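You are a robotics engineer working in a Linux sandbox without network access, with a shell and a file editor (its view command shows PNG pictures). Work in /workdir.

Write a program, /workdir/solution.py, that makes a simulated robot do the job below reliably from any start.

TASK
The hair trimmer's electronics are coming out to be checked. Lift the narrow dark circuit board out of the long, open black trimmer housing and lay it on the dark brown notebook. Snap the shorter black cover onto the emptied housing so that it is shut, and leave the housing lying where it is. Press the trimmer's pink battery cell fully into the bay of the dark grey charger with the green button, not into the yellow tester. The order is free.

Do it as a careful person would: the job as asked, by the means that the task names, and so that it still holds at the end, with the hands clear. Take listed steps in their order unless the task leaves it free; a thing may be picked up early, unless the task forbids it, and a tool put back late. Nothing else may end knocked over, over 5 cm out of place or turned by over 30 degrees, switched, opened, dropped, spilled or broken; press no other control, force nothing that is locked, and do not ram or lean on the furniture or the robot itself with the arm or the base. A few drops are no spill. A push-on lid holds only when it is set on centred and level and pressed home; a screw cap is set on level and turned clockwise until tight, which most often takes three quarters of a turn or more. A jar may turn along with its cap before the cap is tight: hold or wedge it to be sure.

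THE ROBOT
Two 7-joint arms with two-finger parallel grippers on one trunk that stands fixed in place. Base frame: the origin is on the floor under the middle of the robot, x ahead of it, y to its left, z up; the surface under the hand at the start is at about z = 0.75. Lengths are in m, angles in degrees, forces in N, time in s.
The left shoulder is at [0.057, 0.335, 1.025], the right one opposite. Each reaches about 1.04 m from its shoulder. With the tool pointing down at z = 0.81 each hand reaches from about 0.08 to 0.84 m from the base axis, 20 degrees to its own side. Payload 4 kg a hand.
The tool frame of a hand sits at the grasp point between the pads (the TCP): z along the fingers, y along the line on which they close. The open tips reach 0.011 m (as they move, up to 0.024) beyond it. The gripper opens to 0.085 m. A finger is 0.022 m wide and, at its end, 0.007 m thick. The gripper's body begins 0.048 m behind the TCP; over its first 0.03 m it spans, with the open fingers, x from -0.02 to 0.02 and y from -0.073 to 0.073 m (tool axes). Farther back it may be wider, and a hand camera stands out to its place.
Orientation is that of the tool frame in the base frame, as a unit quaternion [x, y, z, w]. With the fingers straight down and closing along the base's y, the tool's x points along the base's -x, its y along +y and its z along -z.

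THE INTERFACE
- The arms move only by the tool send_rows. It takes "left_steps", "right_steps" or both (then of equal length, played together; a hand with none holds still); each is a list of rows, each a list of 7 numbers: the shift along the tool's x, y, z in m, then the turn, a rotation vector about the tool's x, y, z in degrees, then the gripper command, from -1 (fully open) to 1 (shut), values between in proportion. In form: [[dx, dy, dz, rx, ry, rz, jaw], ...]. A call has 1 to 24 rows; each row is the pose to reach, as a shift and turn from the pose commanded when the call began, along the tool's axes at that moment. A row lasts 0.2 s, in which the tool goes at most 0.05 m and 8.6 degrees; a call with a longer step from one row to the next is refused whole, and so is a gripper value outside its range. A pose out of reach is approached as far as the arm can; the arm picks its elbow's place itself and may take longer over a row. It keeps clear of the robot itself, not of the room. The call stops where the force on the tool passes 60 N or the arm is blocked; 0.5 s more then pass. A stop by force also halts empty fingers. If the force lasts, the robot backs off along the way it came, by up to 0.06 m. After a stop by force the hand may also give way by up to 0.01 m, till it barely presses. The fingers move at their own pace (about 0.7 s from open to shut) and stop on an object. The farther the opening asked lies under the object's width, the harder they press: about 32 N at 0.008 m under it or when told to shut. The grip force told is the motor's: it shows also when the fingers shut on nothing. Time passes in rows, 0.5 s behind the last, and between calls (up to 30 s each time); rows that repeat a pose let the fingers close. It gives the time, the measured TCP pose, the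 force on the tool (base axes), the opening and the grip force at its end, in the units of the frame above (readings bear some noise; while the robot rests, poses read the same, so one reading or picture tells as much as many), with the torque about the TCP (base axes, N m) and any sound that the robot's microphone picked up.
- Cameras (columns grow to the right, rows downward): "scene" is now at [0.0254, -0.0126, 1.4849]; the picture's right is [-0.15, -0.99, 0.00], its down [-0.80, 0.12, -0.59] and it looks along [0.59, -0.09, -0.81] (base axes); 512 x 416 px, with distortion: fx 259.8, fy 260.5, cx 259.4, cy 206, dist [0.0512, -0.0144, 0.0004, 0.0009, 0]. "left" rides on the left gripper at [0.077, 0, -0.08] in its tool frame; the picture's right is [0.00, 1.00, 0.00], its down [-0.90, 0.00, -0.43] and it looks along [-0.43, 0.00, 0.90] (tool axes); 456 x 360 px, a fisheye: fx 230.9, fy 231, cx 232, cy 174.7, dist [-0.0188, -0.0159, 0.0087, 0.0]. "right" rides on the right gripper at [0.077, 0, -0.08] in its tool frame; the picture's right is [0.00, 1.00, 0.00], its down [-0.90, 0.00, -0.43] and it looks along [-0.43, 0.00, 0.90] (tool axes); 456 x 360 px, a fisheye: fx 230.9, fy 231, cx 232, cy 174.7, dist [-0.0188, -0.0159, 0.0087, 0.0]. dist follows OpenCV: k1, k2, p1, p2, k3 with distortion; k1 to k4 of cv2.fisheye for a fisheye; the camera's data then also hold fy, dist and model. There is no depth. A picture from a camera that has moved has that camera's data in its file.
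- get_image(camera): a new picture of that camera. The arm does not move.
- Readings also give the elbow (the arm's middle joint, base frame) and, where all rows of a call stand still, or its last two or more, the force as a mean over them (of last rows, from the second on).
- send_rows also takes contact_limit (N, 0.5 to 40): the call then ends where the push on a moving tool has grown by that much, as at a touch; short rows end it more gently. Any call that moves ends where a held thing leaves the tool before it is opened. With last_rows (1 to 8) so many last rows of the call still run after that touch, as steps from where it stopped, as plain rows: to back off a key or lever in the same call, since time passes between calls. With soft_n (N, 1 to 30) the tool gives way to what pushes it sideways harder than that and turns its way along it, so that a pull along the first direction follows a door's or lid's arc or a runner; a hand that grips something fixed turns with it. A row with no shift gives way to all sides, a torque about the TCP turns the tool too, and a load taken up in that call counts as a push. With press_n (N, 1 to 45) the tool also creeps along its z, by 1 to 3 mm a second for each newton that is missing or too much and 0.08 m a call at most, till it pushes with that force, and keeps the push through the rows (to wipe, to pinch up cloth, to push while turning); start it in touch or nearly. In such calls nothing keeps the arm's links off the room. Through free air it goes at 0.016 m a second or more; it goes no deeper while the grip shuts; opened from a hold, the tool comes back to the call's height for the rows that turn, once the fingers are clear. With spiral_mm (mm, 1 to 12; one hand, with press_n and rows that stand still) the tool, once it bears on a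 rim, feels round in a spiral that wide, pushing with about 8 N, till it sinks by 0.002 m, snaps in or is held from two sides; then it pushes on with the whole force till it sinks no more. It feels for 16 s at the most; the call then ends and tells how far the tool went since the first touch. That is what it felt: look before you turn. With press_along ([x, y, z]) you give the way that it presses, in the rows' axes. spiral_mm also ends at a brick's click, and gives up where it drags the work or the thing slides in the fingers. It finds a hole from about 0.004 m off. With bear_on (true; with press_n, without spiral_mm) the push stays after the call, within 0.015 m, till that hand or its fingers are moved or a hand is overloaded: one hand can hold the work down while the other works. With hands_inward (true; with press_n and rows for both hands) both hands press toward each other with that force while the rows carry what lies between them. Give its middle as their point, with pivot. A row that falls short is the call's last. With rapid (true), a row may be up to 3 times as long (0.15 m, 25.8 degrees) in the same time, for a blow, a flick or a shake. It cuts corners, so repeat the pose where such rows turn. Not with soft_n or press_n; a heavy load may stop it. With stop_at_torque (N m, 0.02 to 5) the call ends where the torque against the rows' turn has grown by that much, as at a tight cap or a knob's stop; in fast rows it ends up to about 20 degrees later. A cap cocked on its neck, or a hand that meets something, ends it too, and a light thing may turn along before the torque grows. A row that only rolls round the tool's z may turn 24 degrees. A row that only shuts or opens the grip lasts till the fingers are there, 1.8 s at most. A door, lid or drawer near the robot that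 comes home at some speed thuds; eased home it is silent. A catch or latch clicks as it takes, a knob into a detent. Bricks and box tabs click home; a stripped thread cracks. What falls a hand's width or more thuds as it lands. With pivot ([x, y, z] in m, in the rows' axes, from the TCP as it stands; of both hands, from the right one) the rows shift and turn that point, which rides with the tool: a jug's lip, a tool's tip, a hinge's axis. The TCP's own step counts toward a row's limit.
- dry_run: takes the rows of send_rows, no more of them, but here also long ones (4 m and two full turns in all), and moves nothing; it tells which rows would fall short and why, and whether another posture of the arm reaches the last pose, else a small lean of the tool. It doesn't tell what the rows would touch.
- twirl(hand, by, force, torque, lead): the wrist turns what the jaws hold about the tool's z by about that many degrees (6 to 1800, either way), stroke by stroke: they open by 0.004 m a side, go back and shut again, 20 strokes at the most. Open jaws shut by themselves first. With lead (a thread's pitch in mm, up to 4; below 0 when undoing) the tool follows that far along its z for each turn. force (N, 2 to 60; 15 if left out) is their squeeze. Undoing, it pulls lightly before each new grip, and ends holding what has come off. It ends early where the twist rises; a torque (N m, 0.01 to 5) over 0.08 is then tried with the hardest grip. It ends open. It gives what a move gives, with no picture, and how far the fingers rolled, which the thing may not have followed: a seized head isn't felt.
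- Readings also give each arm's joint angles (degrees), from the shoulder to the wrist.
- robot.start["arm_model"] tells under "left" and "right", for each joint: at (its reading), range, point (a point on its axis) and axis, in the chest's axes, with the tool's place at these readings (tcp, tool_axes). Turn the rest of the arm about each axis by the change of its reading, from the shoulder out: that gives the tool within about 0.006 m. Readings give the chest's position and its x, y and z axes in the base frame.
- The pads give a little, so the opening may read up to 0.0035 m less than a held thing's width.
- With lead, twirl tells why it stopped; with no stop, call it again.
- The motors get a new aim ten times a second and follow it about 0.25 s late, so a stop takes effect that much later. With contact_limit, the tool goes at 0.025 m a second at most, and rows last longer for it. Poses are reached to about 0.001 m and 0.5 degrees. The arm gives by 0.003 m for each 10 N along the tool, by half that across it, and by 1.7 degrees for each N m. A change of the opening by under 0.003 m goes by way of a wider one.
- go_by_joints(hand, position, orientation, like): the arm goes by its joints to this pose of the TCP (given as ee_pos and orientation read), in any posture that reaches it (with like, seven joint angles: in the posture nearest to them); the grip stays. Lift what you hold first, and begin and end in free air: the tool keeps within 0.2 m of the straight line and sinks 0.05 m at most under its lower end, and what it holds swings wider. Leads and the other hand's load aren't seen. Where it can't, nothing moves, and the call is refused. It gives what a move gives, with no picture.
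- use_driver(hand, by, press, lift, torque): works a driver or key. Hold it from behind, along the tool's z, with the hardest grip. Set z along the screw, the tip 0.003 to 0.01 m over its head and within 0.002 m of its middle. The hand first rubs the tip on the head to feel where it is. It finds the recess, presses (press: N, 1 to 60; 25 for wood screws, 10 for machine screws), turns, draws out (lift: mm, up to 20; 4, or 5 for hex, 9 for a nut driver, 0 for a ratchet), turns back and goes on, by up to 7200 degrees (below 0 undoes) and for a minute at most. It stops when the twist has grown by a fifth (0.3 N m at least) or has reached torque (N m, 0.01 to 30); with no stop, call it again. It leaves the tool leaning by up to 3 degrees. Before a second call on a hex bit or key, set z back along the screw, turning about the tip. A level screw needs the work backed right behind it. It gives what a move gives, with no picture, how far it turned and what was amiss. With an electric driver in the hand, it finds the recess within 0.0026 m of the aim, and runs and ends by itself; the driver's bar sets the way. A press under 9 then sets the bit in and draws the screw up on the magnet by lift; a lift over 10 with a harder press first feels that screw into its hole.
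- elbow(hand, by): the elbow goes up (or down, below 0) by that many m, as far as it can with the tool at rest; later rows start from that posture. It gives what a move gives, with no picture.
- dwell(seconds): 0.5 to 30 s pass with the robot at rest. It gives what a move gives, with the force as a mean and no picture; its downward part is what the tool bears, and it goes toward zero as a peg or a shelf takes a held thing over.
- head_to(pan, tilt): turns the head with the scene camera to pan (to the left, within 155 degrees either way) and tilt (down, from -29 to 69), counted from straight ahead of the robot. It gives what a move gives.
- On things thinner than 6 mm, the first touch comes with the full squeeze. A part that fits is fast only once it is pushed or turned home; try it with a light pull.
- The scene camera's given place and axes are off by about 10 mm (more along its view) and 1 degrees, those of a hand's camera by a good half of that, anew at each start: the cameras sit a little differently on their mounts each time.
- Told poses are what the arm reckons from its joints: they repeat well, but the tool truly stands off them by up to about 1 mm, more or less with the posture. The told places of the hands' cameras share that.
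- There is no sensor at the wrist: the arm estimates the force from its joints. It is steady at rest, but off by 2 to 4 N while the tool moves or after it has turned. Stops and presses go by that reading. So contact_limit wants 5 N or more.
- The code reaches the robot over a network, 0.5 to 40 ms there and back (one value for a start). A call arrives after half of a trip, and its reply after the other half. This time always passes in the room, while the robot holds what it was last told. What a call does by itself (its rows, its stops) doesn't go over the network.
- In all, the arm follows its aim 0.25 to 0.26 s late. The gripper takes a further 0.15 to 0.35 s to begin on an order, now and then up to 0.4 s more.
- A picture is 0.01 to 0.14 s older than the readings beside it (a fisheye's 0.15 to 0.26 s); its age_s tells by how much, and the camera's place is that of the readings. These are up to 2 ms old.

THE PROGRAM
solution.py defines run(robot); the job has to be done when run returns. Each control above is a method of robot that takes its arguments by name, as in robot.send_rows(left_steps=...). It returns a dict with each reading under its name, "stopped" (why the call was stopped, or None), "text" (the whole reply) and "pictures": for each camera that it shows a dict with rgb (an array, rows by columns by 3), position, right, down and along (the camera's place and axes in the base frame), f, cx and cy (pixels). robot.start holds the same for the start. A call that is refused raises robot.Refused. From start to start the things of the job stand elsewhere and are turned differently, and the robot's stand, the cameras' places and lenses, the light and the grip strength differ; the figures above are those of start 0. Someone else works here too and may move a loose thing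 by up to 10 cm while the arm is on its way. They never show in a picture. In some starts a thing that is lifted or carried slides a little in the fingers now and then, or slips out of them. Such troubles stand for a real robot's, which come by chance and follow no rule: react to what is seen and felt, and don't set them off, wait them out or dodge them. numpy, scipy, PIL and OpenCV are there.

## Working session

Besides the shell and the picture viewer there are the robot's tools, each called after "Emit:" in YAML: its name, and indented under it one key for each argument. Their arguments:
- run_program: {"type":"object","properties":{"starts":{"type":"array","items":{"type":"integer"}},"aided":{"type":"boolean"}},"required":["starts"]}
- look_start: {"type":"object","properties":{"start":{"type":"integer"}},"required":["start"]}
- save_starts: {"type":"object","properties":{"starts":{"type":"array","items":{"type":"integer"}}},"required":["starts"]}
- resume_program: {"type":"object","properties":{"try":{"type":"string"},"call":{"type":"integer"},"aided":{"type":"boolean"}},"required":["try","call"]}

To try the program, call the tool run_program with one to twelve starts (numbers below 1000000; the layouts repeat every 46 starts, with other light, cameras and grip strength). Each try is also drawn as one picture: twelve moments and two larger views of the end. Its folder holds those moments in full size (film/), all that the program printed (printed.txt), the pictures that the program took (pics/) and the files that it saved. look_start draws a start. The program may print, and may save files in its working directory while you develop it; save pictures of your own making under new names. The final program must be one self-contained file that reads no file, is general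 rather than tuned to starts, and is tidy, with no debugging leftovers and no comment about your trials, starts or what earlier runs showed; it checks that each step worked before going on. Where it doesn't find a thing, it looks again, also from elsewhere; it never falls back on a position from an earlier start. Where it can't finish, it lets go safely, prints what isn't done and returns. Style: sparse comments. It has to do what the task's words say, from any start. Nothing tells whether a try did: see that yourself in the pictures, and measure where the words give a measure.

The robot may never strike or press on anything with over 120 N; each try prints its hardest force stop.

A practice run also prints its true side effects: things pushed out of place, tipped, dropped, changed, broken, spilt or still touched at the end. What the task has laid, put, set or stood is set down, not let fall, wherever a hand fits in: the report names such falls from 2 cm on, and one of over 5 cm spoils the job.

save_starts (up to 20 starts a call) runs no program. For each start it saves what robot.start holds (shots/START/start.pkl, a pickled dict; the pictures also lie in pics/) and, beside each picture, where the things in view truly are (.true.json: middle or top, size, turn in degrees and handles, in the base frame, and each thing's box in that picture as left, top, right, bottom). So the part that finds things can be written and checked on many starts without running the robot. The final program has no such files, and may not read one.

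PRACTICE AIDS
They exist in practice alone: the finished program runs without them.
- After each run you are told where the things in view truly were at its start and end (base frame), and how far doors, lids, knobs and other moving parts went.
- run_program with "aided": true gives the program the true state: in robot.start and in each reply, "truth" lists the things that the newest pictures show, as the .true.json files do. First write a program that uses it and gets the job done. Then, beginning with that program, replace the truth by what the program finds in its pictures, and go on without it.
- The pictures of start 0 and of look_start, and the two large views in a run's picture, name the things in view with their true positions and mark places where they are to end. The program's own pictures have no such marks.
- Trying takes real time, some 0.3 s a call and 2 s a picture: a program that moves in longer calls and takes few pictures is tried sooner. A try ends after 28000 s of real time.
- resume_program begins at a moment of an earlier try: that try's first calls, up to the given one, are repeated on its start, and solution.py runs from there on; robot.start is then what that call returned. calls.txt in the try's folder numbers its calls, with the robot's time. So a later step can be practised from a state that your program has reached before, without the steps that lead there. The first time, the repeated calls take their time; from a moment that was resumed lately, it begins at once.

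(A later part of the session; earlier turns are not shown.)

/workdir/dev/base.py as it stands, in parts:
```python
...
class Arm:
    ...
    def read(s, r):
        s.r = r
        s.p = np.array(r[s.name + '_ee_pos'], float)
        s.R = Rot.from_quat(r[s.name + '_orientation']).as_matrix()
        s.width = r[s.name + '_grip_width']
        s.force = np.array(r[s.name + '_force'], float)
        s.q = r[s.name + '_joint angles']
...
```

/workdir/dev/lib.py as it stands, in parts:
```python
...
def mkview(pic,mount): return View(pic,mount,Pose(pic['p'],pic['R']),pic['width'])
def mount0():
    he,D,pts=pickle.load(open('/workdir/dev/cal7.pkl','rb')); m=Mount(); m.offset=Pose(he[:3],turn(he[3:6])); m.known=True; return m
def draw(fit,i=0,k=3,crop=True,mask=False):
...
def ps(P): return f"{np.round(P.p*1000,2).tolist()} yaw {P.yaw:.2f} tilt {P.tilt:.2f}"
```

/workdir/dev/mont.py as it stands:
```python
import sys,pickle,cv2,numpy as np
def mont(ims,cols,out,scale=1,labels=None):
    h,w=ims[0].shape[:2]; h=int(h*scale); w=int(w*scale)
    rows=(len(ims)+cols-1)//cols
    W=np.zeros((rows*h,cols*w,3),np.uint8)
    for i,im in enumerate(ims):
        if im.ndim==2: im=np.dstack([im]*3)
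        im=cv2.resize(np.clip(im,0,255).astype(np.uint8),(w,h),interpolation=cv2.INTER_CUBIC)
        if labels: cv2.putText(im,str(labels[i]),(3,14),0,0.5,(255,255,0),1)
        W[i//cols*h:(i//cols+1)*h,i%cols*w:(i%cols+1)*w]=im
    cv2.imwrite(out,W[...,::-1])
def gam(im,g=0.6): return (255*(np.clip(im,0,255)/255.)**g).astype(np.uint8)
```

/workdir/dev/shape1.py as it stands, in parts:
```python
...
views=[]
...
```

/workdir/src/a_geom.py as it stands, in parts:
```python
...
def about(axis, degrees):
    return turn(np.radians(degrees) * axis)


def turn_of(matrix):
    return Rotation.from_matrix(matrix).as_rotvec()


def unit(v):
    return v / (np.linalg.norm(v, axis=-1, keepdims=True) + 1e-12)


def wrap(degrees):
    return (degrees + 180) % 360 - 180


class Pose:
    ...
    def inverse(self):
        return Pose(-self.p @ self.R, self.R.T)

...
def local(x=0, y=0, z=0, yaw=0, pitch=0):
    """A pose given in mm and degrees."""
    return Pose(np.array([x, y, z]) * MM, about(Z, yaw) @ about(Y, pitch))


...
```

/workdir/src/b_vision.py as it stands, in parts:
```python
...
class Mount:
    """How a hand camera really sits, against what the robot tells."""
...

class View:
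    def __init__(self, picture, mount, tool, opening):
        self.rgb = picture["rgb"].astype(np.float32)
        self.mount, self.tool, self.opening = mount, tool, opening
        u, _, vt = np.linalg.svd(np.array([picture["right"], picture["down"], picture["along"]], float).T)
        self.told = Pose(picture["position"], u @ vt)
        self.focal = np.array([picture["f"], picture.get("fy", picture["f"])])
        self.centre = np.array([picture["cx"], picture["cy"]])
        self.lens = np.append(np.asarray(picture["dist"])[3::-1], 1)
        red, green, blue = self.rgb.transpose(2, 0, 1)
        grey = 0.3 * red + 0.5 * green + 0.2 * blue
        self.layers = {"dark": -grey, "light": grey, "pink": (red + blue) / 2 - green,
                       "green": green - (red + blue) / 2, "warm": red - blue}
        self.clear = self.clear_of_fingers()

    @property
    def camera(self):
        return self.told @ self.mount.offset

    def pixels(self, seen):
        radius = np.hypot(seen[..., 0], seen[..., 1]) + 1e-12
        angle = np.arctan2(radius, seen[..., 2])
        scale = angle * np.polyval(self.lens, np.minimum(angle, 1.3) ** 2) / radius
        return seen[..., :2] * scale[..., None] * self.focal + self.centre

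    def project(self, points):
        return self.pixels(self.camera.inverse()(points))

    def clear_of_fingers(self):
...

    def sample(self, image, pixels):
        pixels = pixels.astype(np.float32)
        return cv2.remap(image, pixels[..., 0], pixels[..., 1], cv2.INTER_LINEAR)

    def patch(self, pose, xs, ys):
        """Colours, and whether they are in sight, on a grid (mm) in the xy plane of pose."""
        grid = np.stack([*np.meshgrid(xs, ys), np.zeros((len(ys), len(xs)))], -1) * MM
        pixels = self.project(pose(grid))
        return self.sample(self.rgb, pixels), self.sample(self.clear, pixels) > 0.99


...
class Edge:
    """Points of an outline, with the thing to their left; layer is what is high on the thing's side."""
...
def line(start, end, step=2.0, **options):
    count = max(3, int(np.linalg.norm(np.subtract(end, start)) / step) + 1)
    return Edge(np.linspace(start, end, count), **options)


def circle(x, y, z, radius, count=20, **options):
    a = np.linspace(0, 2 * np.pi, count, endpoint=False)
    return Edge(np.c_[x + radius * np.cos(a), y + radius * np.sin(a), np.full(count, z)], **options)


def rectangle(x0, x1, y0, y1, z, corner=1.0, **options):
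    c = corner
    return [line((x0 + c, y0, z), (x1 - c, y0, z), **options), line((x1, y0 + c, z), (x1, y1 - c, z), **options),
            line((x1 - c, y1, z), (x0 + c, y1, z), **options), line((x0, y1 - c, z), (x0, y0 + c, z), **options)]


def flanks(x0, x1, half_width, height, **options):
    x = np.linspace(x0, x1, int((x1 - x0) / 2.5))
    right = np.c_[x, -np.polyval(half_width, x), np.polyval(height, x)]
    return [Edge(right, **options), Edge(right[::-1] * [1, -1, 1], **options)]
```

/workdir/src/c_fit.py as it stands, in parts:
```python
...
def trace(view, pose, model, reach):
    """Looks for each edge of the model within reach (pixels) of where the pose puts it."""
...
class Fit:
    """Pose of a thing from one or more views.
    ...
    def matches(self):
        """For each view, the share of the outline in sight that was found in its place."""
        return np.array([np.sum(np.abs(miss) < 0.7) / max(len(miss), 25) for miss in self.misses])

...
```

View /workdir/dev/a.png

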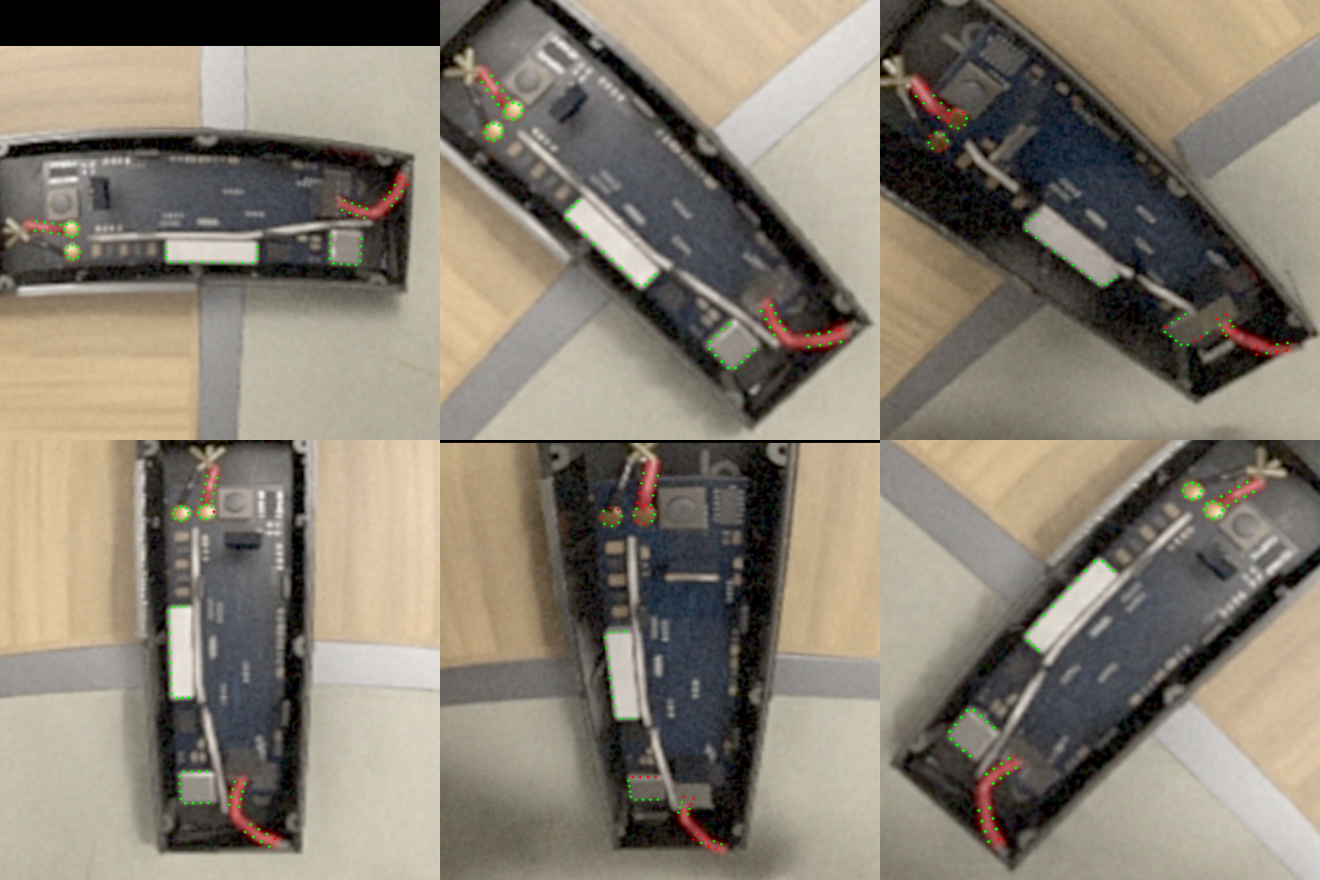

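View /workdir/dev/b.png

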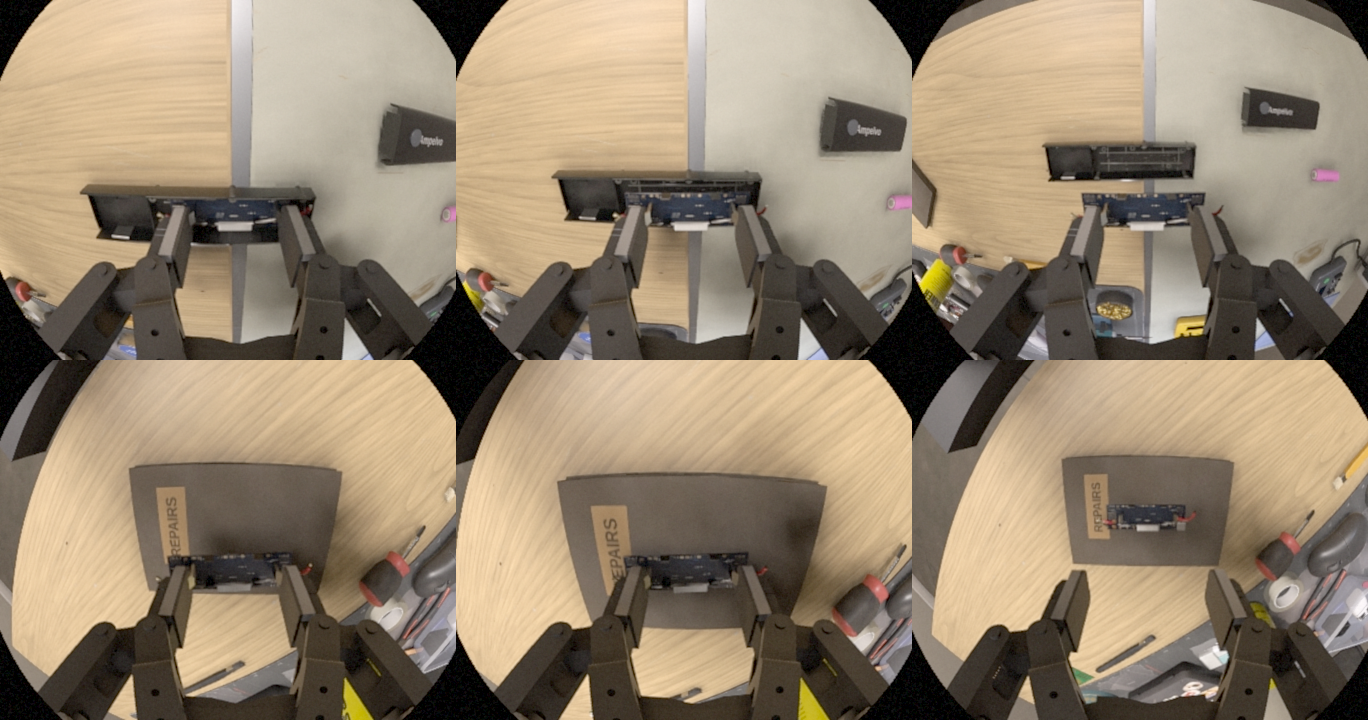

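```bash
cd /workdir && python - <<'E'
s=open('src/b_vision.py').read()
a=s.index("class View:"); b=s.index("    @property\n    def camera")
s=s[:a]+'''def layers_of(rgb):
    red, green, blue = rgb.transpose(2, 0, 1)
    grey = 0.3 * red + 0.5 * green + 0.2 * blue
    return {"dark": -grey, "light": grey, "pink": (red + blue) / 2 - green,
            "green": green - (red + blue) / 2, "warm": red - blue}


class View:
    def __init__(self, picture, mount, tool, opening):
        self.rgb = picture["rgb"].astype(np.float32)
        self.layers = layers_of(self.rgb)
        self.mount, self.tool, self.opening = mount, tool, opening
        u, _, vt = np.linalg.svd(np.array([picture["right"], picture["down"], picture["along"]], float).T)
        self.told = Pose(picture["position"], u @ vt)
        self.focal = np.array([picture["f"], picture.get("fy", picture["f"])])
        self.centre = np.array([picture["cx"], picture["cy"]])
        self.lens = np.append(np.asarray(picture["dist"])[3::-1], 1)
        self.clear = self.clear_of_fingers()

'''+s[b:]
s=s.replace('''    def sample(self, image, pixels):''','''    def hide(self, corners):
        outline = cv2.convexHull(self.project(corners).astype(np.int32))
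        cv2.fillConvexPoly(self.clear, outline, 0)
        cv2.polylines(self.clear, [outline], True, 0, 7)

    def sample(self, image, pixels):''')
s=s[:s.index("def rectangle(")]+'''def rectangle(x0, x1, y0, y1, z, corner=1.0, **options):
    c = corner
    return [line((x0 + c, y0, z), (x1 - c, y0, z), **options), line((x1, y0 + c, z), (x1, y1 - c, z), **options),
            line((x1 - c, y1, z), (x0 + c, y1, z), **options), line((x0, y1 - c, z), (x0, y0 + c, z), **options)]


def flank(x0, x1, half_width, z, **options):
    """One of a thing's long sides: the right one if x0 < x1."""
    x = np.linspace(x0, x1, int(abs(x1 - x0) / 2.5))
    return Edge(np.c_[x, np.sign(x0 - x1) * np.polyval(half_width, x), np.full(len(x), z)], **options)


def red_wire(start, end):
    aside = 1.05 * np.cross(unit(np.subtract(end, start)), Z)
    return [line(start + aside, end + aside, 1.5, layer="pink"), line(end - aside, start - aside, 1.5, layer="pink")]


def cell_outline(eye):
    facing, edges = np.arctan2(eye[2], eye[1]), []
    for side in (1, -1):
        a = facing + side * np.arccos(min(1, 7 * MM / np.hypot(eye[1], eye[2])))
        out = np.array([0, np.cos(a), np.sin(a)])
        edges.append(line(7 * out - 19 * X, 7 * out + 19 * X, layer="pink", outward=out))
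        # The sleeve ends at the outline, or at the metal where the end face is in sight.
        a, radius = facing + np.linspace(-1, 1, 10), 5.7 if side * eye[0] > 22 * MM else 7
        edges.append(Edge(np.c_[np.full(10, side * 21.8), radius * np.cos(a), radius * np.sin(a)], "pink",
                          outward=side * X))
    return edges


HOUSING_WIDTH, COVER_WIDTH = (-4e-5, -0.0255, 16.13), (2.4e-5, -0.0193, 15.5)
HOUSING_OUTLINE = [flank(-63, -19, HOUSING_WIDTH, 14, shown="upper"), flank(24, 63, HOUSING_WIDTH, 14, shown="upper"),
                   flank(63, -63, HOUSING_WIDTH, 14, shown="upper"),
                   line((66, -12, 14), (66, 12, 14), shown="upper"),
                   line((-66, 11, 6.2), (-66, -11, 6.2), shown="upper")]
COVER_OUTLINE = [flank(-42, 41, COVER_WIDTH, 7.85, shown="upper"), flank(41, -42, COVER_WIDTH, 7.85, shown="upper"),
                 line((44, -10, 10.7), (44, 10, 10.7), shown="upper"),
                 line((-43.6, 11, 11.2), (-43.6, -11, 11.2), shown="upper"),
                 line((-43.4, 10, -1.6), (-43.4, -10, -1.6), shown="lower"),
                 circle(-28.65, 1.43, 12.5, 4.83, layer="light")]
CHARGER_OUTLINE = [*rectangle(-9.86, 33.89, -21, -3.3, 0), circle(-30.05, -12.2, 1.47, 6, layer="green"),
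                   *rectangle(-51.45, 51.45, -37.44, 37.44, -2.07, 9, shown="upper")]
NOTEBOOK_OUTLINE = [*rectangle(-52.5, 52.5, -74, 74, 11, 4, shown="upper"),
                    *rectangle(-52.5, 52.5, -74, 74, 0, 4, shown="lower")]
BOARD_OUTLINE = [*rectangle(-9.4, 9.9, -12.4, -7.7, 3.8, layer="light"),
                 *rectangle(26, 33.2, -11.6, -4.4, 4, layer="light"),
                 circle(-29.7, -4.6, 1.3, 1.6, 6, layer="warm"), circle(-29.7, -9.8, 1.3, 1.6, 6, layer="warm"),
                 *red_wire((-37, -3.15, 4), (-32, -4.4, 3)), *red_wire((27, 1.4, 9.2), (32, 0.2, 9.2)),
                 *red_wire((35.5, 3, 13.1), (38.8, 8, 13.1))]


'''
open('src/b_vision.py','w').write(s)
E
cd dev && cat > shape5.py <<'E'
from shape1 import *
T=pickle.load(open('../runs/012_start0/shots.pkl','rb')); m0=mount0()
cell=Pose([0.386,0.233,0.758],about(Z,-93))
f=Fit(views[35:39],cell_outline,cell,[5,5,3,0,0,8],cell.R); print(ps(f.pose),f.matches,f.swell)
ims=[draw(f,i) for i in range(4)]
for i in range(4):
    t=f.traces[i]; print(i,[ (int(k),np.median(f.misses[i][t[:,8]==k]).round(2)) for k in np.unique(t[:,8])])
for i in (0,1,2):
    v=mkview(T[i],m0); grip=(local(z=-3.5+24.3,yaw=180)@FINGERS_DOWN).inverse()
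    g=Fit([v],cell_outline,v.tool@grip,[5,2,3,0,5,2],v.tool.R); print(i,'grip',ps(v.tool.inverse()@g.pose),g.matches,round(g.swell,2), ps(g.pose)); ims.append(draw(g))
    t=g.traces[0]; print([ (int(k),int((t[:,8]==k).sum()),np.median(g.misses[0][t[:,8]==k]).round(2)) for k in np.unique(t[:,8])])
C=Pose([0.60656,0.36235,0.77534],about(Z,17.8))
c=Fit(views[39:],CHARGER_OUTLINE,C,[5,5,3,3,3,8]); print('charger',ps(c.pose),c.matches.round(2),c.swell)
for i in (2,5,10,15,23):
    v=mkview(T[i],m0); c1=Fit([v],CHARGER_OUTLINE,c.pose,[5,5,1,0.5,0.5,3]); print(i,'ch',ps(c1.pose),c1.matches.round(2))
    g=Fit([v],cell_outline,c.pose@local(0,17,7) if i>14 else v.tool@grip,[5,2,3,0,3,2],c.pose.R); print('   cell in charger',ps(c1.pose.inverse()@g.pose),g.matches.round(2),round(g.swell,2))
ims.append(draw(g))
mont(ims,4,'a.png',0.85)
a=np.mean([v.patch(c.pose@local(0,0,12),np.arange(-40,40,0.1),np.arange(37,-3,-0.1))[0] for v in views[39:53:2]],0)
b=np.mean([v.patch(c.pose@local(0,0,0),np.arange(-40,40,0.1),np.arange(37,-3,-0.1))[0] for v in views[39:53:2]],0)
ims=[]
for a in (a,b):
    im=gam(a,0.6).copy()
    for x in range(-40,40,10): cv2.line(im,((x+40)*10,0),((x+40)*10,400),(0,255,255),1)
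    for y in (7,17,27): cv2.line(im,(0,(37-y)*10),(1000,(37-y)*10),(0,255,255),1)
    ims.append(im)
mont(ims,2,'b.png')
E
python shape5.py
```

```text
[386.5, 233.26, 757.64] yaw -92.88 tilt 0.00 [0.81666667 0.83333333 0.75       0.73333333] -0.3384900400160224
0 [(0, np.float64(0.09)), (1, np.float64(inf)), (2, np.float64(0.0)), (3, np.float64(0.06))]
1 [(0, np.float64(0.01)), (1, np.float64(0.95)), (2, np.float64(0.07)), (3, np.float64(0.19))]
2 [(0, np.float64(-0.07)), (1, np.float64(0.58)), (2, np.float64(-0.3)), (3, np.float64(1.0))]
3 [(0, np.float64(0.08)), (1, np.float64(0.29)), (2, np.float64(0.2)), (3, np.float64(0.71))]
0 grip [-2.83, 0.21, 22.66] yaw 179.86 tilt 0.02 [0.78333333] -0.04 [386.46, 235.74, 755.44] yaw -92.61 tilt 0.16
[(0, 20, np.float64(0.14)), (1, 10, np.float64(-0.01)), (2, 20, np.float64(0.56)), (3, 10, np.float64(0.07))]
1 grip [-2.06, -0.86, 21.64] yaw -179.90 tilt 0.52 [0.88] -0.01 [386.92, 235.02, 855.87] yaw -92.86 tilt 0.54
[(0, 1, np.float64(0.02)), (1, 10, np.float64(-0.0)), (2, 1, np.float64(0.17)), (3, 10, np.float64(-0.0))]
2 grip [-0.18, 0.17, 20.81] yaw 179.39 tilt 1.01 [0.8] -0.01 [600.62, 378.13, 799.09] yaw 18.21 tilt 1.15
[(0, 2, np.float64(0.29)), (1, 10, np.float64(-0.03)), (2, 2, np.float64(0.61)), (3, 9, np.float64(0.04))]
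charger [606.57, 362.36, 775.37] yaw 17.80 tilt 0.25 [0.98 0.96 0.98 0.95 0.97 0.97 0.98 0.98 0.97 0.98 0.85 1.   0.99 0.94] -0.004247889872151142
2 ch [606.44, 362.47, 775.19] yaw 17.77 tilt 0.45 [0.94]
   cell in charger [-0.96, 16.54, 23.72] yaw 0.46 tilt 0.90 [0.8] -0.01
5 ch [606.39, 362.27, 775.57] yaw 17.85 tilt 0.42 [0.99]
   cell in charger [-1.31, 16.84, 15.48] yaw 0.35 tilt 0.87 [0.92] -0.02
10 ch [605.88, 362.37, 775.56] yaw 18.11 tilt 0.22 [0.99]
   cell in charger [-1.22, 16.79, 7.36] yaw -0.36 tilt 0.84 [0.84] -0.01
15 ch [606.62, 362.77, 775.92] yaw 17.96 tilt 0.16 [0.98]
   cell in charger [-3.2, 16.74, 4.06] yaw 0.19 tilt 0.99 [0.93] -0.14
23 ch [607.02, 362.69, 776.04] yaw 17.91 tilt 0.08 [0.98]
   cell in charger [-2.61, 16.42, 2.23] yaw -0.15 tilt 0.17 [0.93] -0.17
```

View /workdir/dev/a.png

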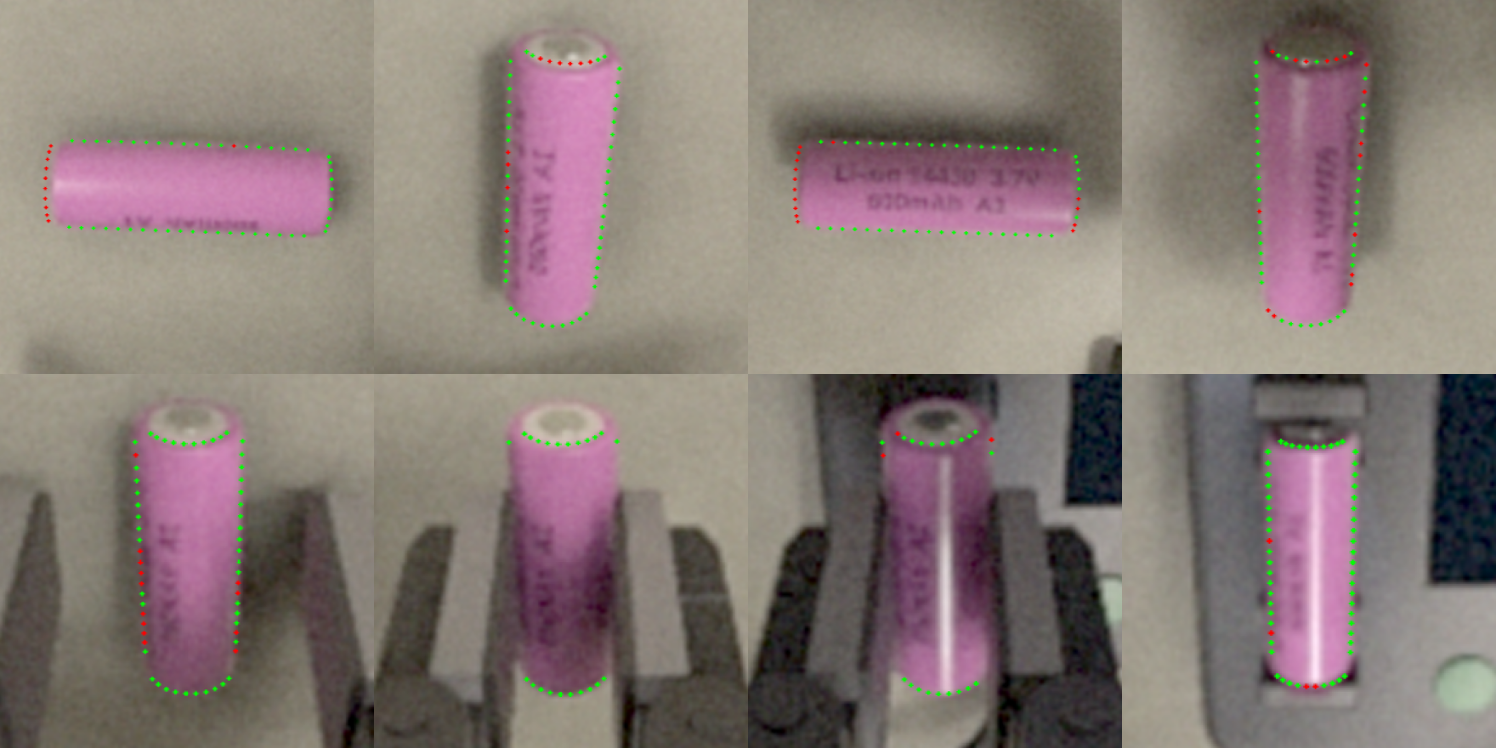

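View /workdir/dev/b.png

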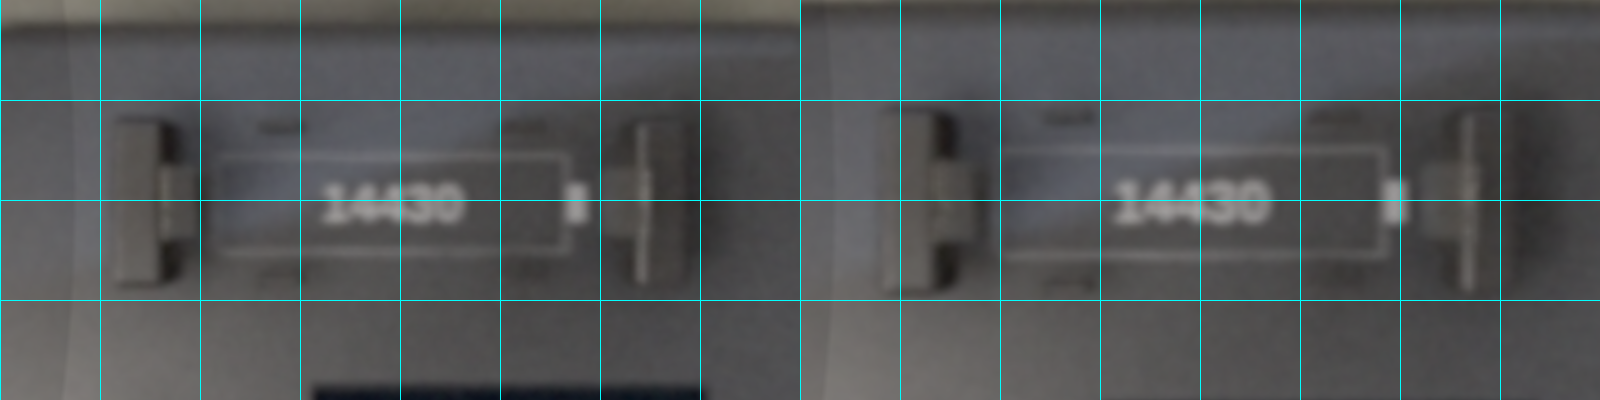

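```bash
cd /workdir/dev && cat > shape6.py <<'E'
from shape1 import *
T=pickle.load(open('../runs/012_start0/shots.pkl','rb')); m0=mount0()
def mk(q):
    def f(eye):
        facing, edges = np.arctan2(eye[2], eye[1]), []
        for side in (1, -1):
            a = facing + side * np.arccos(min(1, 7 * MM / np.hypot(eye[1], eye[2])))
            out = np.array([0, np.cos(a), np.sin(a)])
            edges.append(line(q[0] * out - 19 * X, q[0] * out + 19 * X, layer="pink", outward=out))
            a, radius = facing + np.linspace(-1, 1, 10), q[2] if side * eye[0] > 22 * MM else q[3]
            edges.append(Edge(np.c_[np.full(10, side * q[1]), radius * np.cos(a), radius * np.sin(a)], "pink", outward=side * X))
        return edges
    return f
cell=Pose([0.3865,0.2333,0.758],about(Z,-92.9)); vs=views[35:39]+[mkview(T[0],m0)]
x=np.r_[6.8,21.2,5.7,6.8,0,0,0,0]
def P(x): return Pose(cell.p+x[4:7]*MM,about(Z,x[7])@cell.R)
for it in range(3):
    obs=[]
    for v in vs:
        E=mk(x)(P(x).inverse()(v.camera.p))
        for k,e in enumerate(E):
            t=trace(v,P(x),[e],3); obs.append((v,k,np.linalg.norm(t[:,None,:3]-e.points,axis=2).argmin(1),t))
    def res(x): return np.concatenate([np.sum((v.project(P(x)(mk(x)(P(x).inverse()(v.camera.p))[k].points[i]))-t[:,3:5])*t[:,5:7],1) for v,k,i,t in obs])
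    x=least_squares(res,x,loss='cauchy',f_scale=0.3).x; r=res(x); print(x.round(2),np.median(abs(r)))
j=0
for v,k,i,t in obs: print(k,np.median(r[j:j+len(i)]).round(2),end=' | ' if k<3 else '\n'); j+=len(i)
# cover
S=pickle.load(open('../runs/008_start0/shots.pkl','rb'))
for run in ('008','011','014'):
  U=pickle.load(open(f'../runs/{run}_start0/shots.pkl','rb'))
  ims=[]
  for i in {'008':(14,15,16),'011':(0,1,3,6,7,8,11),'014':(0,1,2,4,5,7,8)}[run]:
    v=mkview(U[i],m0); grip=(local(z=2+23.3)@FINGERS_DOWN).inverse()
    g=Fit([v],COVER_OUTLINE,v.tool@grip,[6,1.5,3,2,5,2],v.tool.R); G=g.pose.inverse()@v.tool
    print(run,i,U[i]['tag'],'tool in cover',(G.p*1000).round(2),np.degrees(turn_of(G.R@FINGERS_DOWN.R.T)).round(2),g.matches.round(2),round(g.swell,2),end=' ')
    if run!='008':
        ims.append(draw(g))
        v.hide(g.pose(np.array([(x,y,z) for x in (-45,45) for y in (-16,16) for z in (-3,11)])*MM))
        h=Fit([v],HOUSING_OUTLINE,Pose([0.3705,0.0012,0.751],about(Z,90.5)),[4,4,0.3,0,0,2]); print('| H',ps(h.pose),h.matches.round(2),'| in H',ps(h.pose.inverse()@g.pose),end='')
        ims.append(draw(h,mask=True))
    print()
  if run=='011': mont(ims[:8],4,'a.png',0.85)
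E
python shape6.py
```

```text
[ 6.780e+00  2.114e+01  5.350e+00  6.610e+00  2.000e-02  1.800e-01
  2.100e-01 -7.000e-02] 0.27000151428225566
[ 6.770e+00  2.114e+01  5.360e+00  6.600e+00  2.000e-02  1.900e-01
  2.100e-01 -1.000e-01] 0.2787701640162362
[ 6.770e+00  2.114e+01  5.350e+00  6.600e+00  2.000e-02  1.900e-01
  2.200e-01 -1.000e-01] 0.28018002060350494
0 0.1 | 1 0.18 | 2 -0.16 | 3 -0.23
0 -0.27 | 1 -0.7 | 2 0.17 | 3 0.13
0 0.1 | 1 -0.69 | 2 -0.63 | 3 0.3
0 0.24 | 1 -0.05 | 2 0.08 | 3 -0.07
0 -0.14 | 1 0.33 | 2 0.74 | 3 -0.51
008 14 cover tool in cover [-0.51 -0.19 24.88] [ 0.21  0.49 -0.21] [0.75] 0.1 
008 15 cover tool in cover [-0.84 -0.07 24.65] [ 1.9   0.57 -1.03] [0.8] 0.12 
008 16 held tool in cover [-0.99 -0.07 24.15] [ 1.8   0.08 -0.69] [0.95] 0.08 
011 0 above tool in cover [-0.99 -0.03 24.79] [ 1.97  0.58 -0.49] [0.83] 0.1 | H [371.11, 1.63, 750.95] yaw 89.96 tilt 0.00 [1.] | in H [20.76, -0.25, 25.19] yaw -0.43 tilt 2.11
011 1 above tool in cover [-0.65 -0.12 24.68] [ 2.29  0.75 -0.49] [0.77] 0.08 | H [371.18, 1.38, 750.98] yaw 89.38 tilt 0.00 [1.] | in H [21.76, 0.23, 16.66] yaw 0.95 tilt 2.00
011 3 touch tool in cover [-0.58  0.12 24.82] [ 1.8   0.7  -0.49] [0.79] 0.08 | H [371.3, 0.9, 750.98] yaw 90.04 tilt 0.00 [1.] | in H [22.19, -0.01, 14.51] yaw 0.28 tilt 1.50
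011 6 touch tool in cover [-1.05  0.29 24.86] [ 1.23  1.11 -0.18] [0.78] 0.1 | H [371.52, 0.98, 750.93] yaw 90.03 tilt 0.00 [1.] | in H [22.01, -0.1, 13.23] yaw -0.01 tilt 1.08
011 7 touch tool in cover [-1.01  0.34 24.62] [ 1.21  1.   -0.18] [0.78] 0.08 | H [371.73, 0.91, 750.99] yaw 89.95 tilt 0.00 [1.] | in H [21.93, -0.04, 13.32] yaw 0.07 tilt 1.10
011 8 touch tool in cover [-1.05  0.06 24.33] [ 1.25  1.29 -0.04] [0.76] 0.07 | H [371.64, 0.88, 751.02] yaw 89.72 tilt 0.00 [0.98] | in H [21.95, 0.15, 13.48] yaw 0.24 tilt 1.34
011 11 pull tool in cover [-0.86  0.47 22.86] [0.53 1.25 0.08] [0.79] 0.08 | H [369.4, 1.1, 751.0] yaw 90.04 tilt 0.00 [0.68] | in H [23.06, -2.07, 24.87] yaw -0.21 tilt 1.27
014 0 above tool in cover [ 2.59  0.38 25.21] [ 0.58 -0.21 -0.  ] [0.88] 0.04 | H [371.0, 1.58, 750.93] yaw 90.02 tilt 0.00 [1.] | in H [17.22, -0.24, 24.28] yaw -0.99 tilt 0.81
014 1 above tool in cover [ 2.86  0.45 25.29] [0.65 0.05 0.04] [0.8] 0.07 | H [370.81, 1.07, 750.9] yaw 90.07 tilt 0.00 [0.96] | in H [25.26, 0.04, 20.5] yaw -1.08 tilt 0.38
014 2 touch tool in cover [ 3.35  0.47 24.95] [ 0.74  2.67 -0.02] [0.83] 0.12 | H [371.51, 1.81, 750.92] yaw 90.05 tilt 0.00 [1.] | in H [22.31, -0.56, 14.52] yaw -1.16 tilt 2.62
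014 4 above tool in cover [ 3.47  0.53 24.79] [0.53 2.77 0.05] [0.83] 0.09 | H [370.75, 4.84, 750.91] yaw 89.80 tilt 0.00 [1.] | in H [18.38, 0.36, 19.96] yaw -0.82 tilt 3.08
014 5 touch tool in cover [ 2.85  0.49 24.84] [ 0.66 -0.52  0.09] [0.88] 0.02 | H [370.72, 4.37, 750.89] yaw 89.52 tilt 0.00 [1.] | in H [17.04, -0.29, 14.61] yaw -0.58 tilt 1.06
014 7 above tool in cover [ 2.17  0.28 25.19] [ 0.56 -0.46  0.04] [0.82] 0.1 | H [369.88, 5.49, 750.93] yaw 89.44 tilt 0.00 [1.] | in H [22.43, -0.95, 20.8] yaw -0.70 tilt 0.86
014 8 touch tool in cover [ 2.85  0.44 24.76] [0.67 0.66 0.14] [0.79] 0.09 | H [371.41, 1.21, 751.15] yaw 89.16 tilt 0.00 [0.78] | in H [26.18, 0.09, 13.37] yaw -0.43 tilt 0.95
```

View /workdir/dev/a.png

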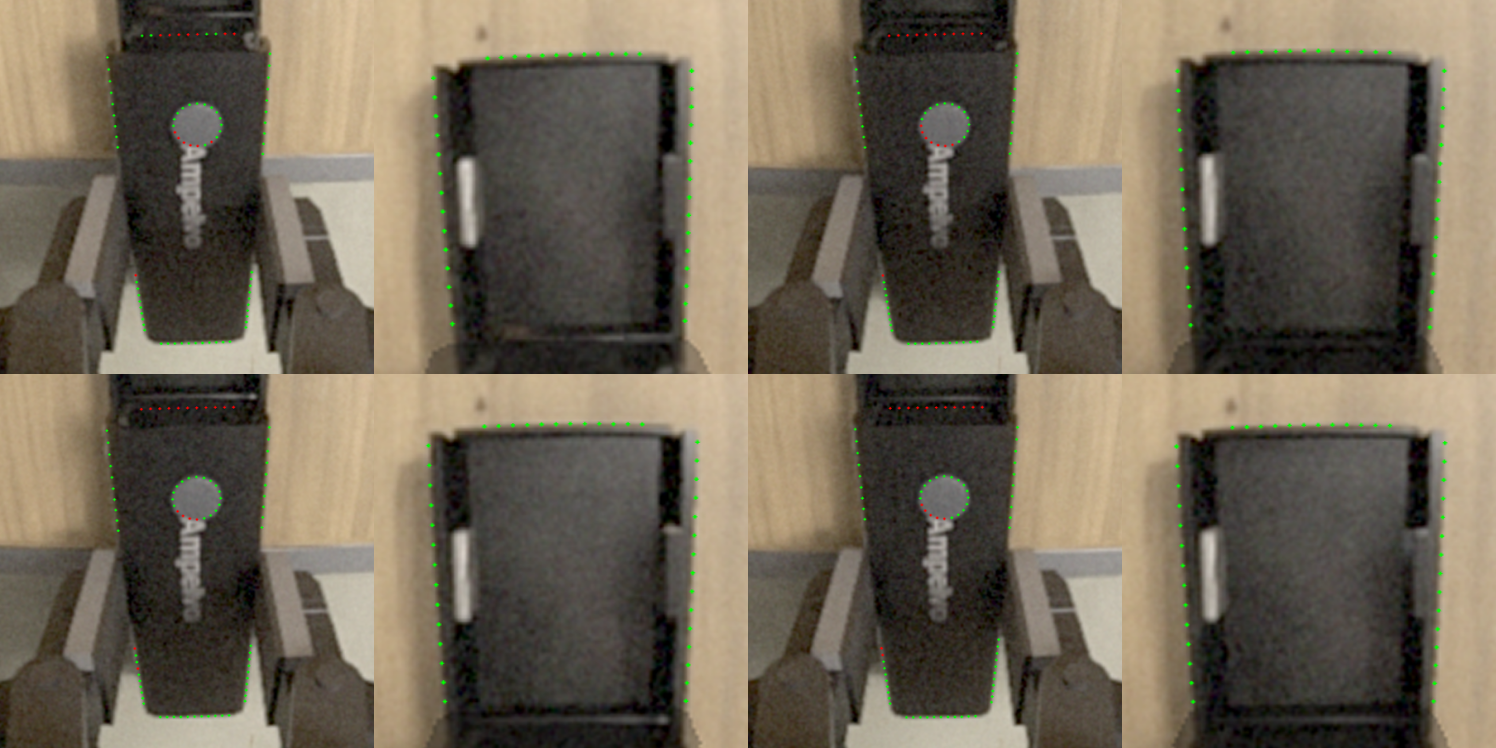

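```bash
cd /workdir && python - <<'E'
s=open('src/b_vision.py').read()
s=s.replace("line(7 * out - 19 * X, 7 * out + 19 * X,","line(6.8 * out - 19 * X, 6.8 * out + 19 * X,")
s=s.replace("5.7 if side * eye[0] > 22 * MM else 7","5.4 if side * eye[0] > 22 * MM else 6.6").replace("side * 21.8","side * 21.15")
s=s.replace('''def circle(x, y, z, radius, count=20, **options):
    a = np.linspace(0, 2 * np.pi, count, endpoint=False)''','''def circle(x, y, z, radius, count=20, gap=0.3, **options):
    a = np.linspace(gap, 2 * np.pi - gap, count)''')
s=s.replace('''                 line((44, -10, 10.7), (44, 10, 10.7), shown="upper"),
                 line((-43.6, 11, 11.2), (-43.6, -11, 11.2), shown="upper"),
                 line((-43.4, 10, -1.6), (-43.4, -10, -1.6), shown="lower"),
                 circle(-28.65, 1.43, 12.5, 4.83, layer="light")]''','''                 line((44, -10, 10.7), (44, 10, 10.7), shown="upper"),
                 circle(-28.65, 1.43, 12.5, 4.83, gap=0.9, layer="light")]
COVER_FRONT = [line((-43.6, 11, 11.2), (-43.6, -11, 11.2), shown="upper"),
               line((-43.4, 10, -1.6), (-43.4, -10, -1.6), shown="lower")]''')
open('src/b_vision.py','w').write(s)
s=open('src/c_fit.py').read()
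s=s[:s.index("    @property\n    def matches")]+'''    @property
    def matches(self):
        """For each view, how much of the edges in sight was found in its place."""
        shares = []
        for found, miss in zip(self.traces, self.misses):
            edge = found[:, 8].astype(int)
            weight = np.bincount(edge)[edge] ** -0.5
            shares.append(np.sum(weight * (np.abs(miss) < 0.9)) / max(weight.sum(), 9))
        return np.array(shares)

    @property
    def match(self):
        return self.matches.mean()


class Thing:
    """What a thing looks like and where it was last seen.

    rest: its pose on the table; box: half length, half width, bottom and top (mm); slack: how much higher
    (mm) and more tilted (degrees) it may lie; grain: mm a pixel in the search.
    """

    def __init__(self, name, outline, rest, box, slack, grain=2.0, held_outline=None):
        self.name, self.outline, self.held_outline = name, outline, held_outline or outline
        self.rest, self.slack, self.grain = rest, slack, grain
        self.corners = np.array([(a * box[0], b * box[1], z) for a in (1, -1) for b in (1, -1) for z in box[2:]]) * MM
        self.pose = None

    def fit(self, views, guess, reaches=(8, 5, 3, 2)):
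        rise, tilt = self.slack
        return Fit(views, self.outline, guess, [15, 15, rise if views[0].mount.known else 6, tilt, tilt, 12],
                   reaches=reaches)

    def candidates(self, view, level, count=4):
        """Poses at which the slopes of a view from above agree best with the outline."""
        edges = self.outline(Z) if callable(self.outline) else [e for e in self.outline if e.shown != "lower"]
        height = level + self.rest.p[2] + 0.75 * np.mean([edge.points[:, 2].mean() for edge in edges])
        eye, axis = view.camera.p, view.camera.R[:, 2]
        plane, steps = Pose(eye + axis * (height - eye[2]) / axis[2]), np.arange(-170, 171) * self.grain
        rgb, clear = view.patch(plane, steps, steps)
        clear, layers, slopes = cv2.erode(clear.astype(np.float32), np.ones((3, 3))), layers_of(rgb), {}
        for name in {edge.layer for edge in edges}:
            slope = np.array(np.gradient(cv2.GaussianBlur(layers[name], (0, 0), 1.5))[::-1])
            slopes[name] = slope * clear / (np.hypot(*slope) + 4)
        half = int(np.linalg.norm(self.corners, axis=1).max() / MM / self.grain) + 3
        yaws, scores = range(0, 360, 9), []
        for yaw in yaws:
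            kernels = {name: np.zeros((2, 2 * half + 1, 2 * half + 1), np.float32) for name in slopes}
            for edge in edges:
                column, row, _ = np.round(edge.points @ about(Z, yaw).T / MM / self.grain).astype(int).T + half
                for kernel, inward in zip(kernels[edge.layer], -about(Z, yaw) @ edge.outward.T):
                    np.add.at(kernel, (row, column), inward / np.sqrt(len(row)))
            scores.append(sum(cv2.filter2D(slope, -1, kernel, borderType=cv2.BORDER_CONSTANT)
                              for name in slopes for slope, kernel in zip(slopes[name], kernels[name])))
        best, which, poses = np.max(scores, axis=0), np.argmax(scores, axis=0), []
        for _ in range(count):
            row, column = np.unravel_index(best.argmax(), best.shape)
            cv2.circle(best, (int(column), int(row)), half // 2, -1, -1)
            spot = Pose([*plane(np.array([steps[column], steps[row], 0]) * MM)[:2], level])
            poses += [spot @ local(yaw=yaws[which[row, column]] + flip) @ self.rest for flip in (0, 180)]
        return poses

    def spot(self, view, level=TABLE):
        """The best fit anywhere in a view."""
        return max((self.fit([view], pose) for pose in self.candidates(view, level)), key=lambda fit: fit.match)


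'''
open('src/c_fit.py','w').write(s)
E
cd dev && cat >> lib.py <<'E'
def things():
    return dict(housing=Thing("housing", HOUSING_OUTLINE, local(), (66, 18, 0, 14), (1.5, 0.1)),
      cover=Thing("cover", COVER_OUTLINE+COVER_FRONT, local(z=4.5,pitch=5), (45, 16.5, -3, 12), (1.5, 0.5)),
      cell=Thing("cell", cell_outline, local(z=7), (22, 7, -7, 7), (1, 0.1)),
      charger=Thing("charger", CHARGER_OUTLINE, local(z=25), (52, 38, -24, 13), (4, 4)),
      notebook=Thing("notebook", NOTEBOOK_OUTLINE, local(), (53, 74, 0, 11), (1.5, 0.1),3),
      board=Thing("board", BOARD_OUTLINE, local(z=2), (44, 13, 0, 16), (2, 1),1.0))
TN=dict(housing='trimmer housing',cover='trimmer cover',cell='battery cell',charger='cell charger',notebook='dark notebook',board='circuit board')
E
cat > det0.py <<'E'
from lib import *
import time
T=things()
for st in range(0,46,2):
    s=pickle.load(open(f'../shots/{st}/start.pkl','rb'))
    tr={}
    for c in ('scene','left','right'):
        for t in json.load(open(f'../shots/{st}/pics/000_{c}.true.json'))['things']: tr[t['name']]=t
    out=f'{st:2d}'
    for hand,names in (('left',('charger','cell','cover')),('right',('housing','notebook'))):
        v=View(s['pictures'][hand],Mount(),Pose(s[hand+'_ee_pos'],Rotation.from_quat(s[hand+'_orientation']).as_matrix()),0.085)
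        for n in names:
            t0=time.time(); f=T[n].spot(v); t=tr.get(TN[n])
            if t:
                c=np.array(t['centre']); px=v.project(c); vis=v.sample(v.clear,px[None,None])[0,0]>0.5
                out+=f" | {n} {'V' if vis else '-'} m{f.match:.2f} e{np.linalg.norm(f.pose.p[:2]-c[:2])*1000:4.0f} y{wrap(f.pose.yaw-t['yaw']):4.0f}"
            else: out+=f" | {n} ? m{f.match:.2f}"
    print(out,round(time.time()-t0,1),flush=True)
E
python det0.py
```

```text
 0 | charger V m1.00 e   3 y   0 | cell V m1.00 e   1 y-180 | cover ? m0.75 | housing V m1.00 e   4 y   1 | notebook V m1.00 e   3 y   0 1.6
 2 | charger ? m0.99 | cell V m1.00 e 279 y -92 | cover ? m0.71 | housing V m0.77 e 404 y  33 | notebook - m0.61 e 436 y-113 1.7
 4 | charger ? m0.97 | cell V m1.00 e   7 y-178 | cover ? m0.82 | housing V m1.00 e   7 y   0 | notebook V m1.00 e   7 y  -0 1.6
 6 | charger V m1.00 e   9 y   1 | cell V m1.00 e   5 y   3 | cover V m1.00 e   7 y   0 | housing V m1.00 e   8 y  -1 | notebook V m0.98 e   6 y 180 1.6
 8 | charger V m1.00 e   1 y  -1 | cell V m1.00 e   5 y-180 | cover V m0.70 e 142 y   0 | housing V m0.96 e   5 y-178 | notebook V m1.00 e   4 y  -0 1.6
10 | charger V m0.87 e   9 y  -0 | cell V m1.00 e   7 y  -0 | cover V m0.69 e 369 y -97 | housing V m0.93 e   5 y-177 | notebook V m1.00 e   8 y   0 1.6
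12 | charger V m0.96 e   4 y   1 | cell - m0.50 e 516 y  31 | cover ? m0.78 | housing V m0.70 e   3 y-180 | notebook - m0.68 e 362 y-133 1.5
14 | charger ? m0.95 | cell V m1.00 e   3 y 180 | cover ? m0.77 | housing V m0.61 e 269 y  -6 | notebook V m0.96 e   4 y  -1 1.5
16 | charger ? m0.98 | cell V m1.00 e   5 y 180 | cover ? m0.75 | housing V m1.00 e  10 y   0 | notebook V m0.81 e  14 y-180 1.5
18 | charger V m1.00 e  10 y  -0 | cell - m0.58 e 445 y 100 | cover ? m0.71 | housing V m1.00 e  18 y  -0 | notebook V m0.78 e  22 y  -1 1.4
20 | charger V m0.96 e  10 y  -0 | cell V m1.00 e   8 y 180 | cover V m0.71 e 176 y   1 | housing V m0.98 e 234 y  88 | notebook V m1.00 e  12 y   0 1.3
22 | charger ? m0.73 | cell V m1.00 e   3 y   0 | cover V m1.00 e   4 y   0 | housing V m1.00 e   8 y   1 | notebook V m0.83 e 443 y -98 1.6
24 | charger ? m1.00 | cell V m1.00 e  10 y  -1 | cover ? m0.69 | housing V m0.93 e 308 y 152 | notebook - m0.69 e 620 y -26 1.5
26 | charger ? m0.46 | cell V m1.00 e   2 y  -1 | cover V m0.94 e   2 y  -1 | housing V m0.95 e   4 y   1 | notebook V m1.00 e   7 y   0 1.5
28 | charger V m1.00 e   5 y  -1 | cell V m1.00 e   3 y 179 | cover V m0.84 e 361 y -61 | housing V m1.00 e   3 y   0 | notebook V m1.00 e   6 y  -0 1.6
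30 | charger V m0.98 e  14 y  -1 | cell V m1.00 e  14 y  -1 | cover V m0.88 e 321 y  81 | housing V m0.95 e   4 y-178 | notebook V m0.61 e   9 y 180 1.6
32 | charger V m1.00 e   5 y   0 | cell V m1.00 e   4 y  -1 | cover - m0.80 e 122 y 176 | housing V m0.82 e  11 y   1 | notebook V m0.98 e   9 y-180 1.3
34 | charger V m0.99 e  10 y   0 | cell V m1.00 e  10 y 179 | cover ? m0.67 | housing V m1.00 e  12 y   0 | notebook - m0.75 e 367 y-127 1.1
36 | charger V m1.00 e   7 y  -1 | cell V m1.00 e   7 y  -0 | cover V m0.85 e 167 y   1 | housing V m1.00 e   3 y-178 | notebook V m1.00 e   3 y-180 1.0
38 | charger V m1.00 e   8 y  -1 | cell V m1.00 e   6 y   1 | cover ? m0.71 | housing V m1.00 e   2 y   1 | notebook V m1.00 e   4 y 180 1.5
40 | charger - m1.00 e  14 y   0 | cell V m1.00 e  10 y  -0 | cover V m1.00 e  10 y  -0 | housing V m1.00 e   7 y  -0 | notebook V m1.00 e   9 y  -0 1.5
42 | charger V m1.00 e   2 y   0 | cell V m1.00 e   3 y   0 | cover ? m0.69 | housing V m0.91 e 386 y -55 | notebook - m0.68 e 571 y  38 1.5
44 | charger V m0.93 e   4 y   0 | cell V m1.00 e   5 y   0 | cover ? m0.71 | housing V m1.00 e   2 y   0 | notebook V m1.00 e   3 y 180 1.5
```

```bash
cd /workdir/dev && cat > det1.py <<'E'
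from lib import *
T=things(); ims=[]; lab=[]
for st,hand,n in ((2,'left','cell'),(20,'right','housing'),(24,'right','housing'),(42,'right','housing'),(30,'left','cover'),(22,'right','notebook')):
    s=pickle.load(open(f'../shots/{st}/start.pkl','rb'))
    v=View(s['pictures'][hand],Mount(),Pose(s[hand+'_ee_pos'],Rotation.from_quat(s[hand+'_orientation']).as_matrix()),0.085)
    f=T[n].spot(v); ims.append(cv2.resize(draw(f,crop=False,mask=True,k=2),(510,402),interpolation=cv2.INTER_AREA)); lab.append(f'{st} {n} {f.match:.2f} {np.round(f.pose.p,2)}')
mont(ims,3,'a.png',1,lab)
E
python det1.py
```

```text
(no output)
```

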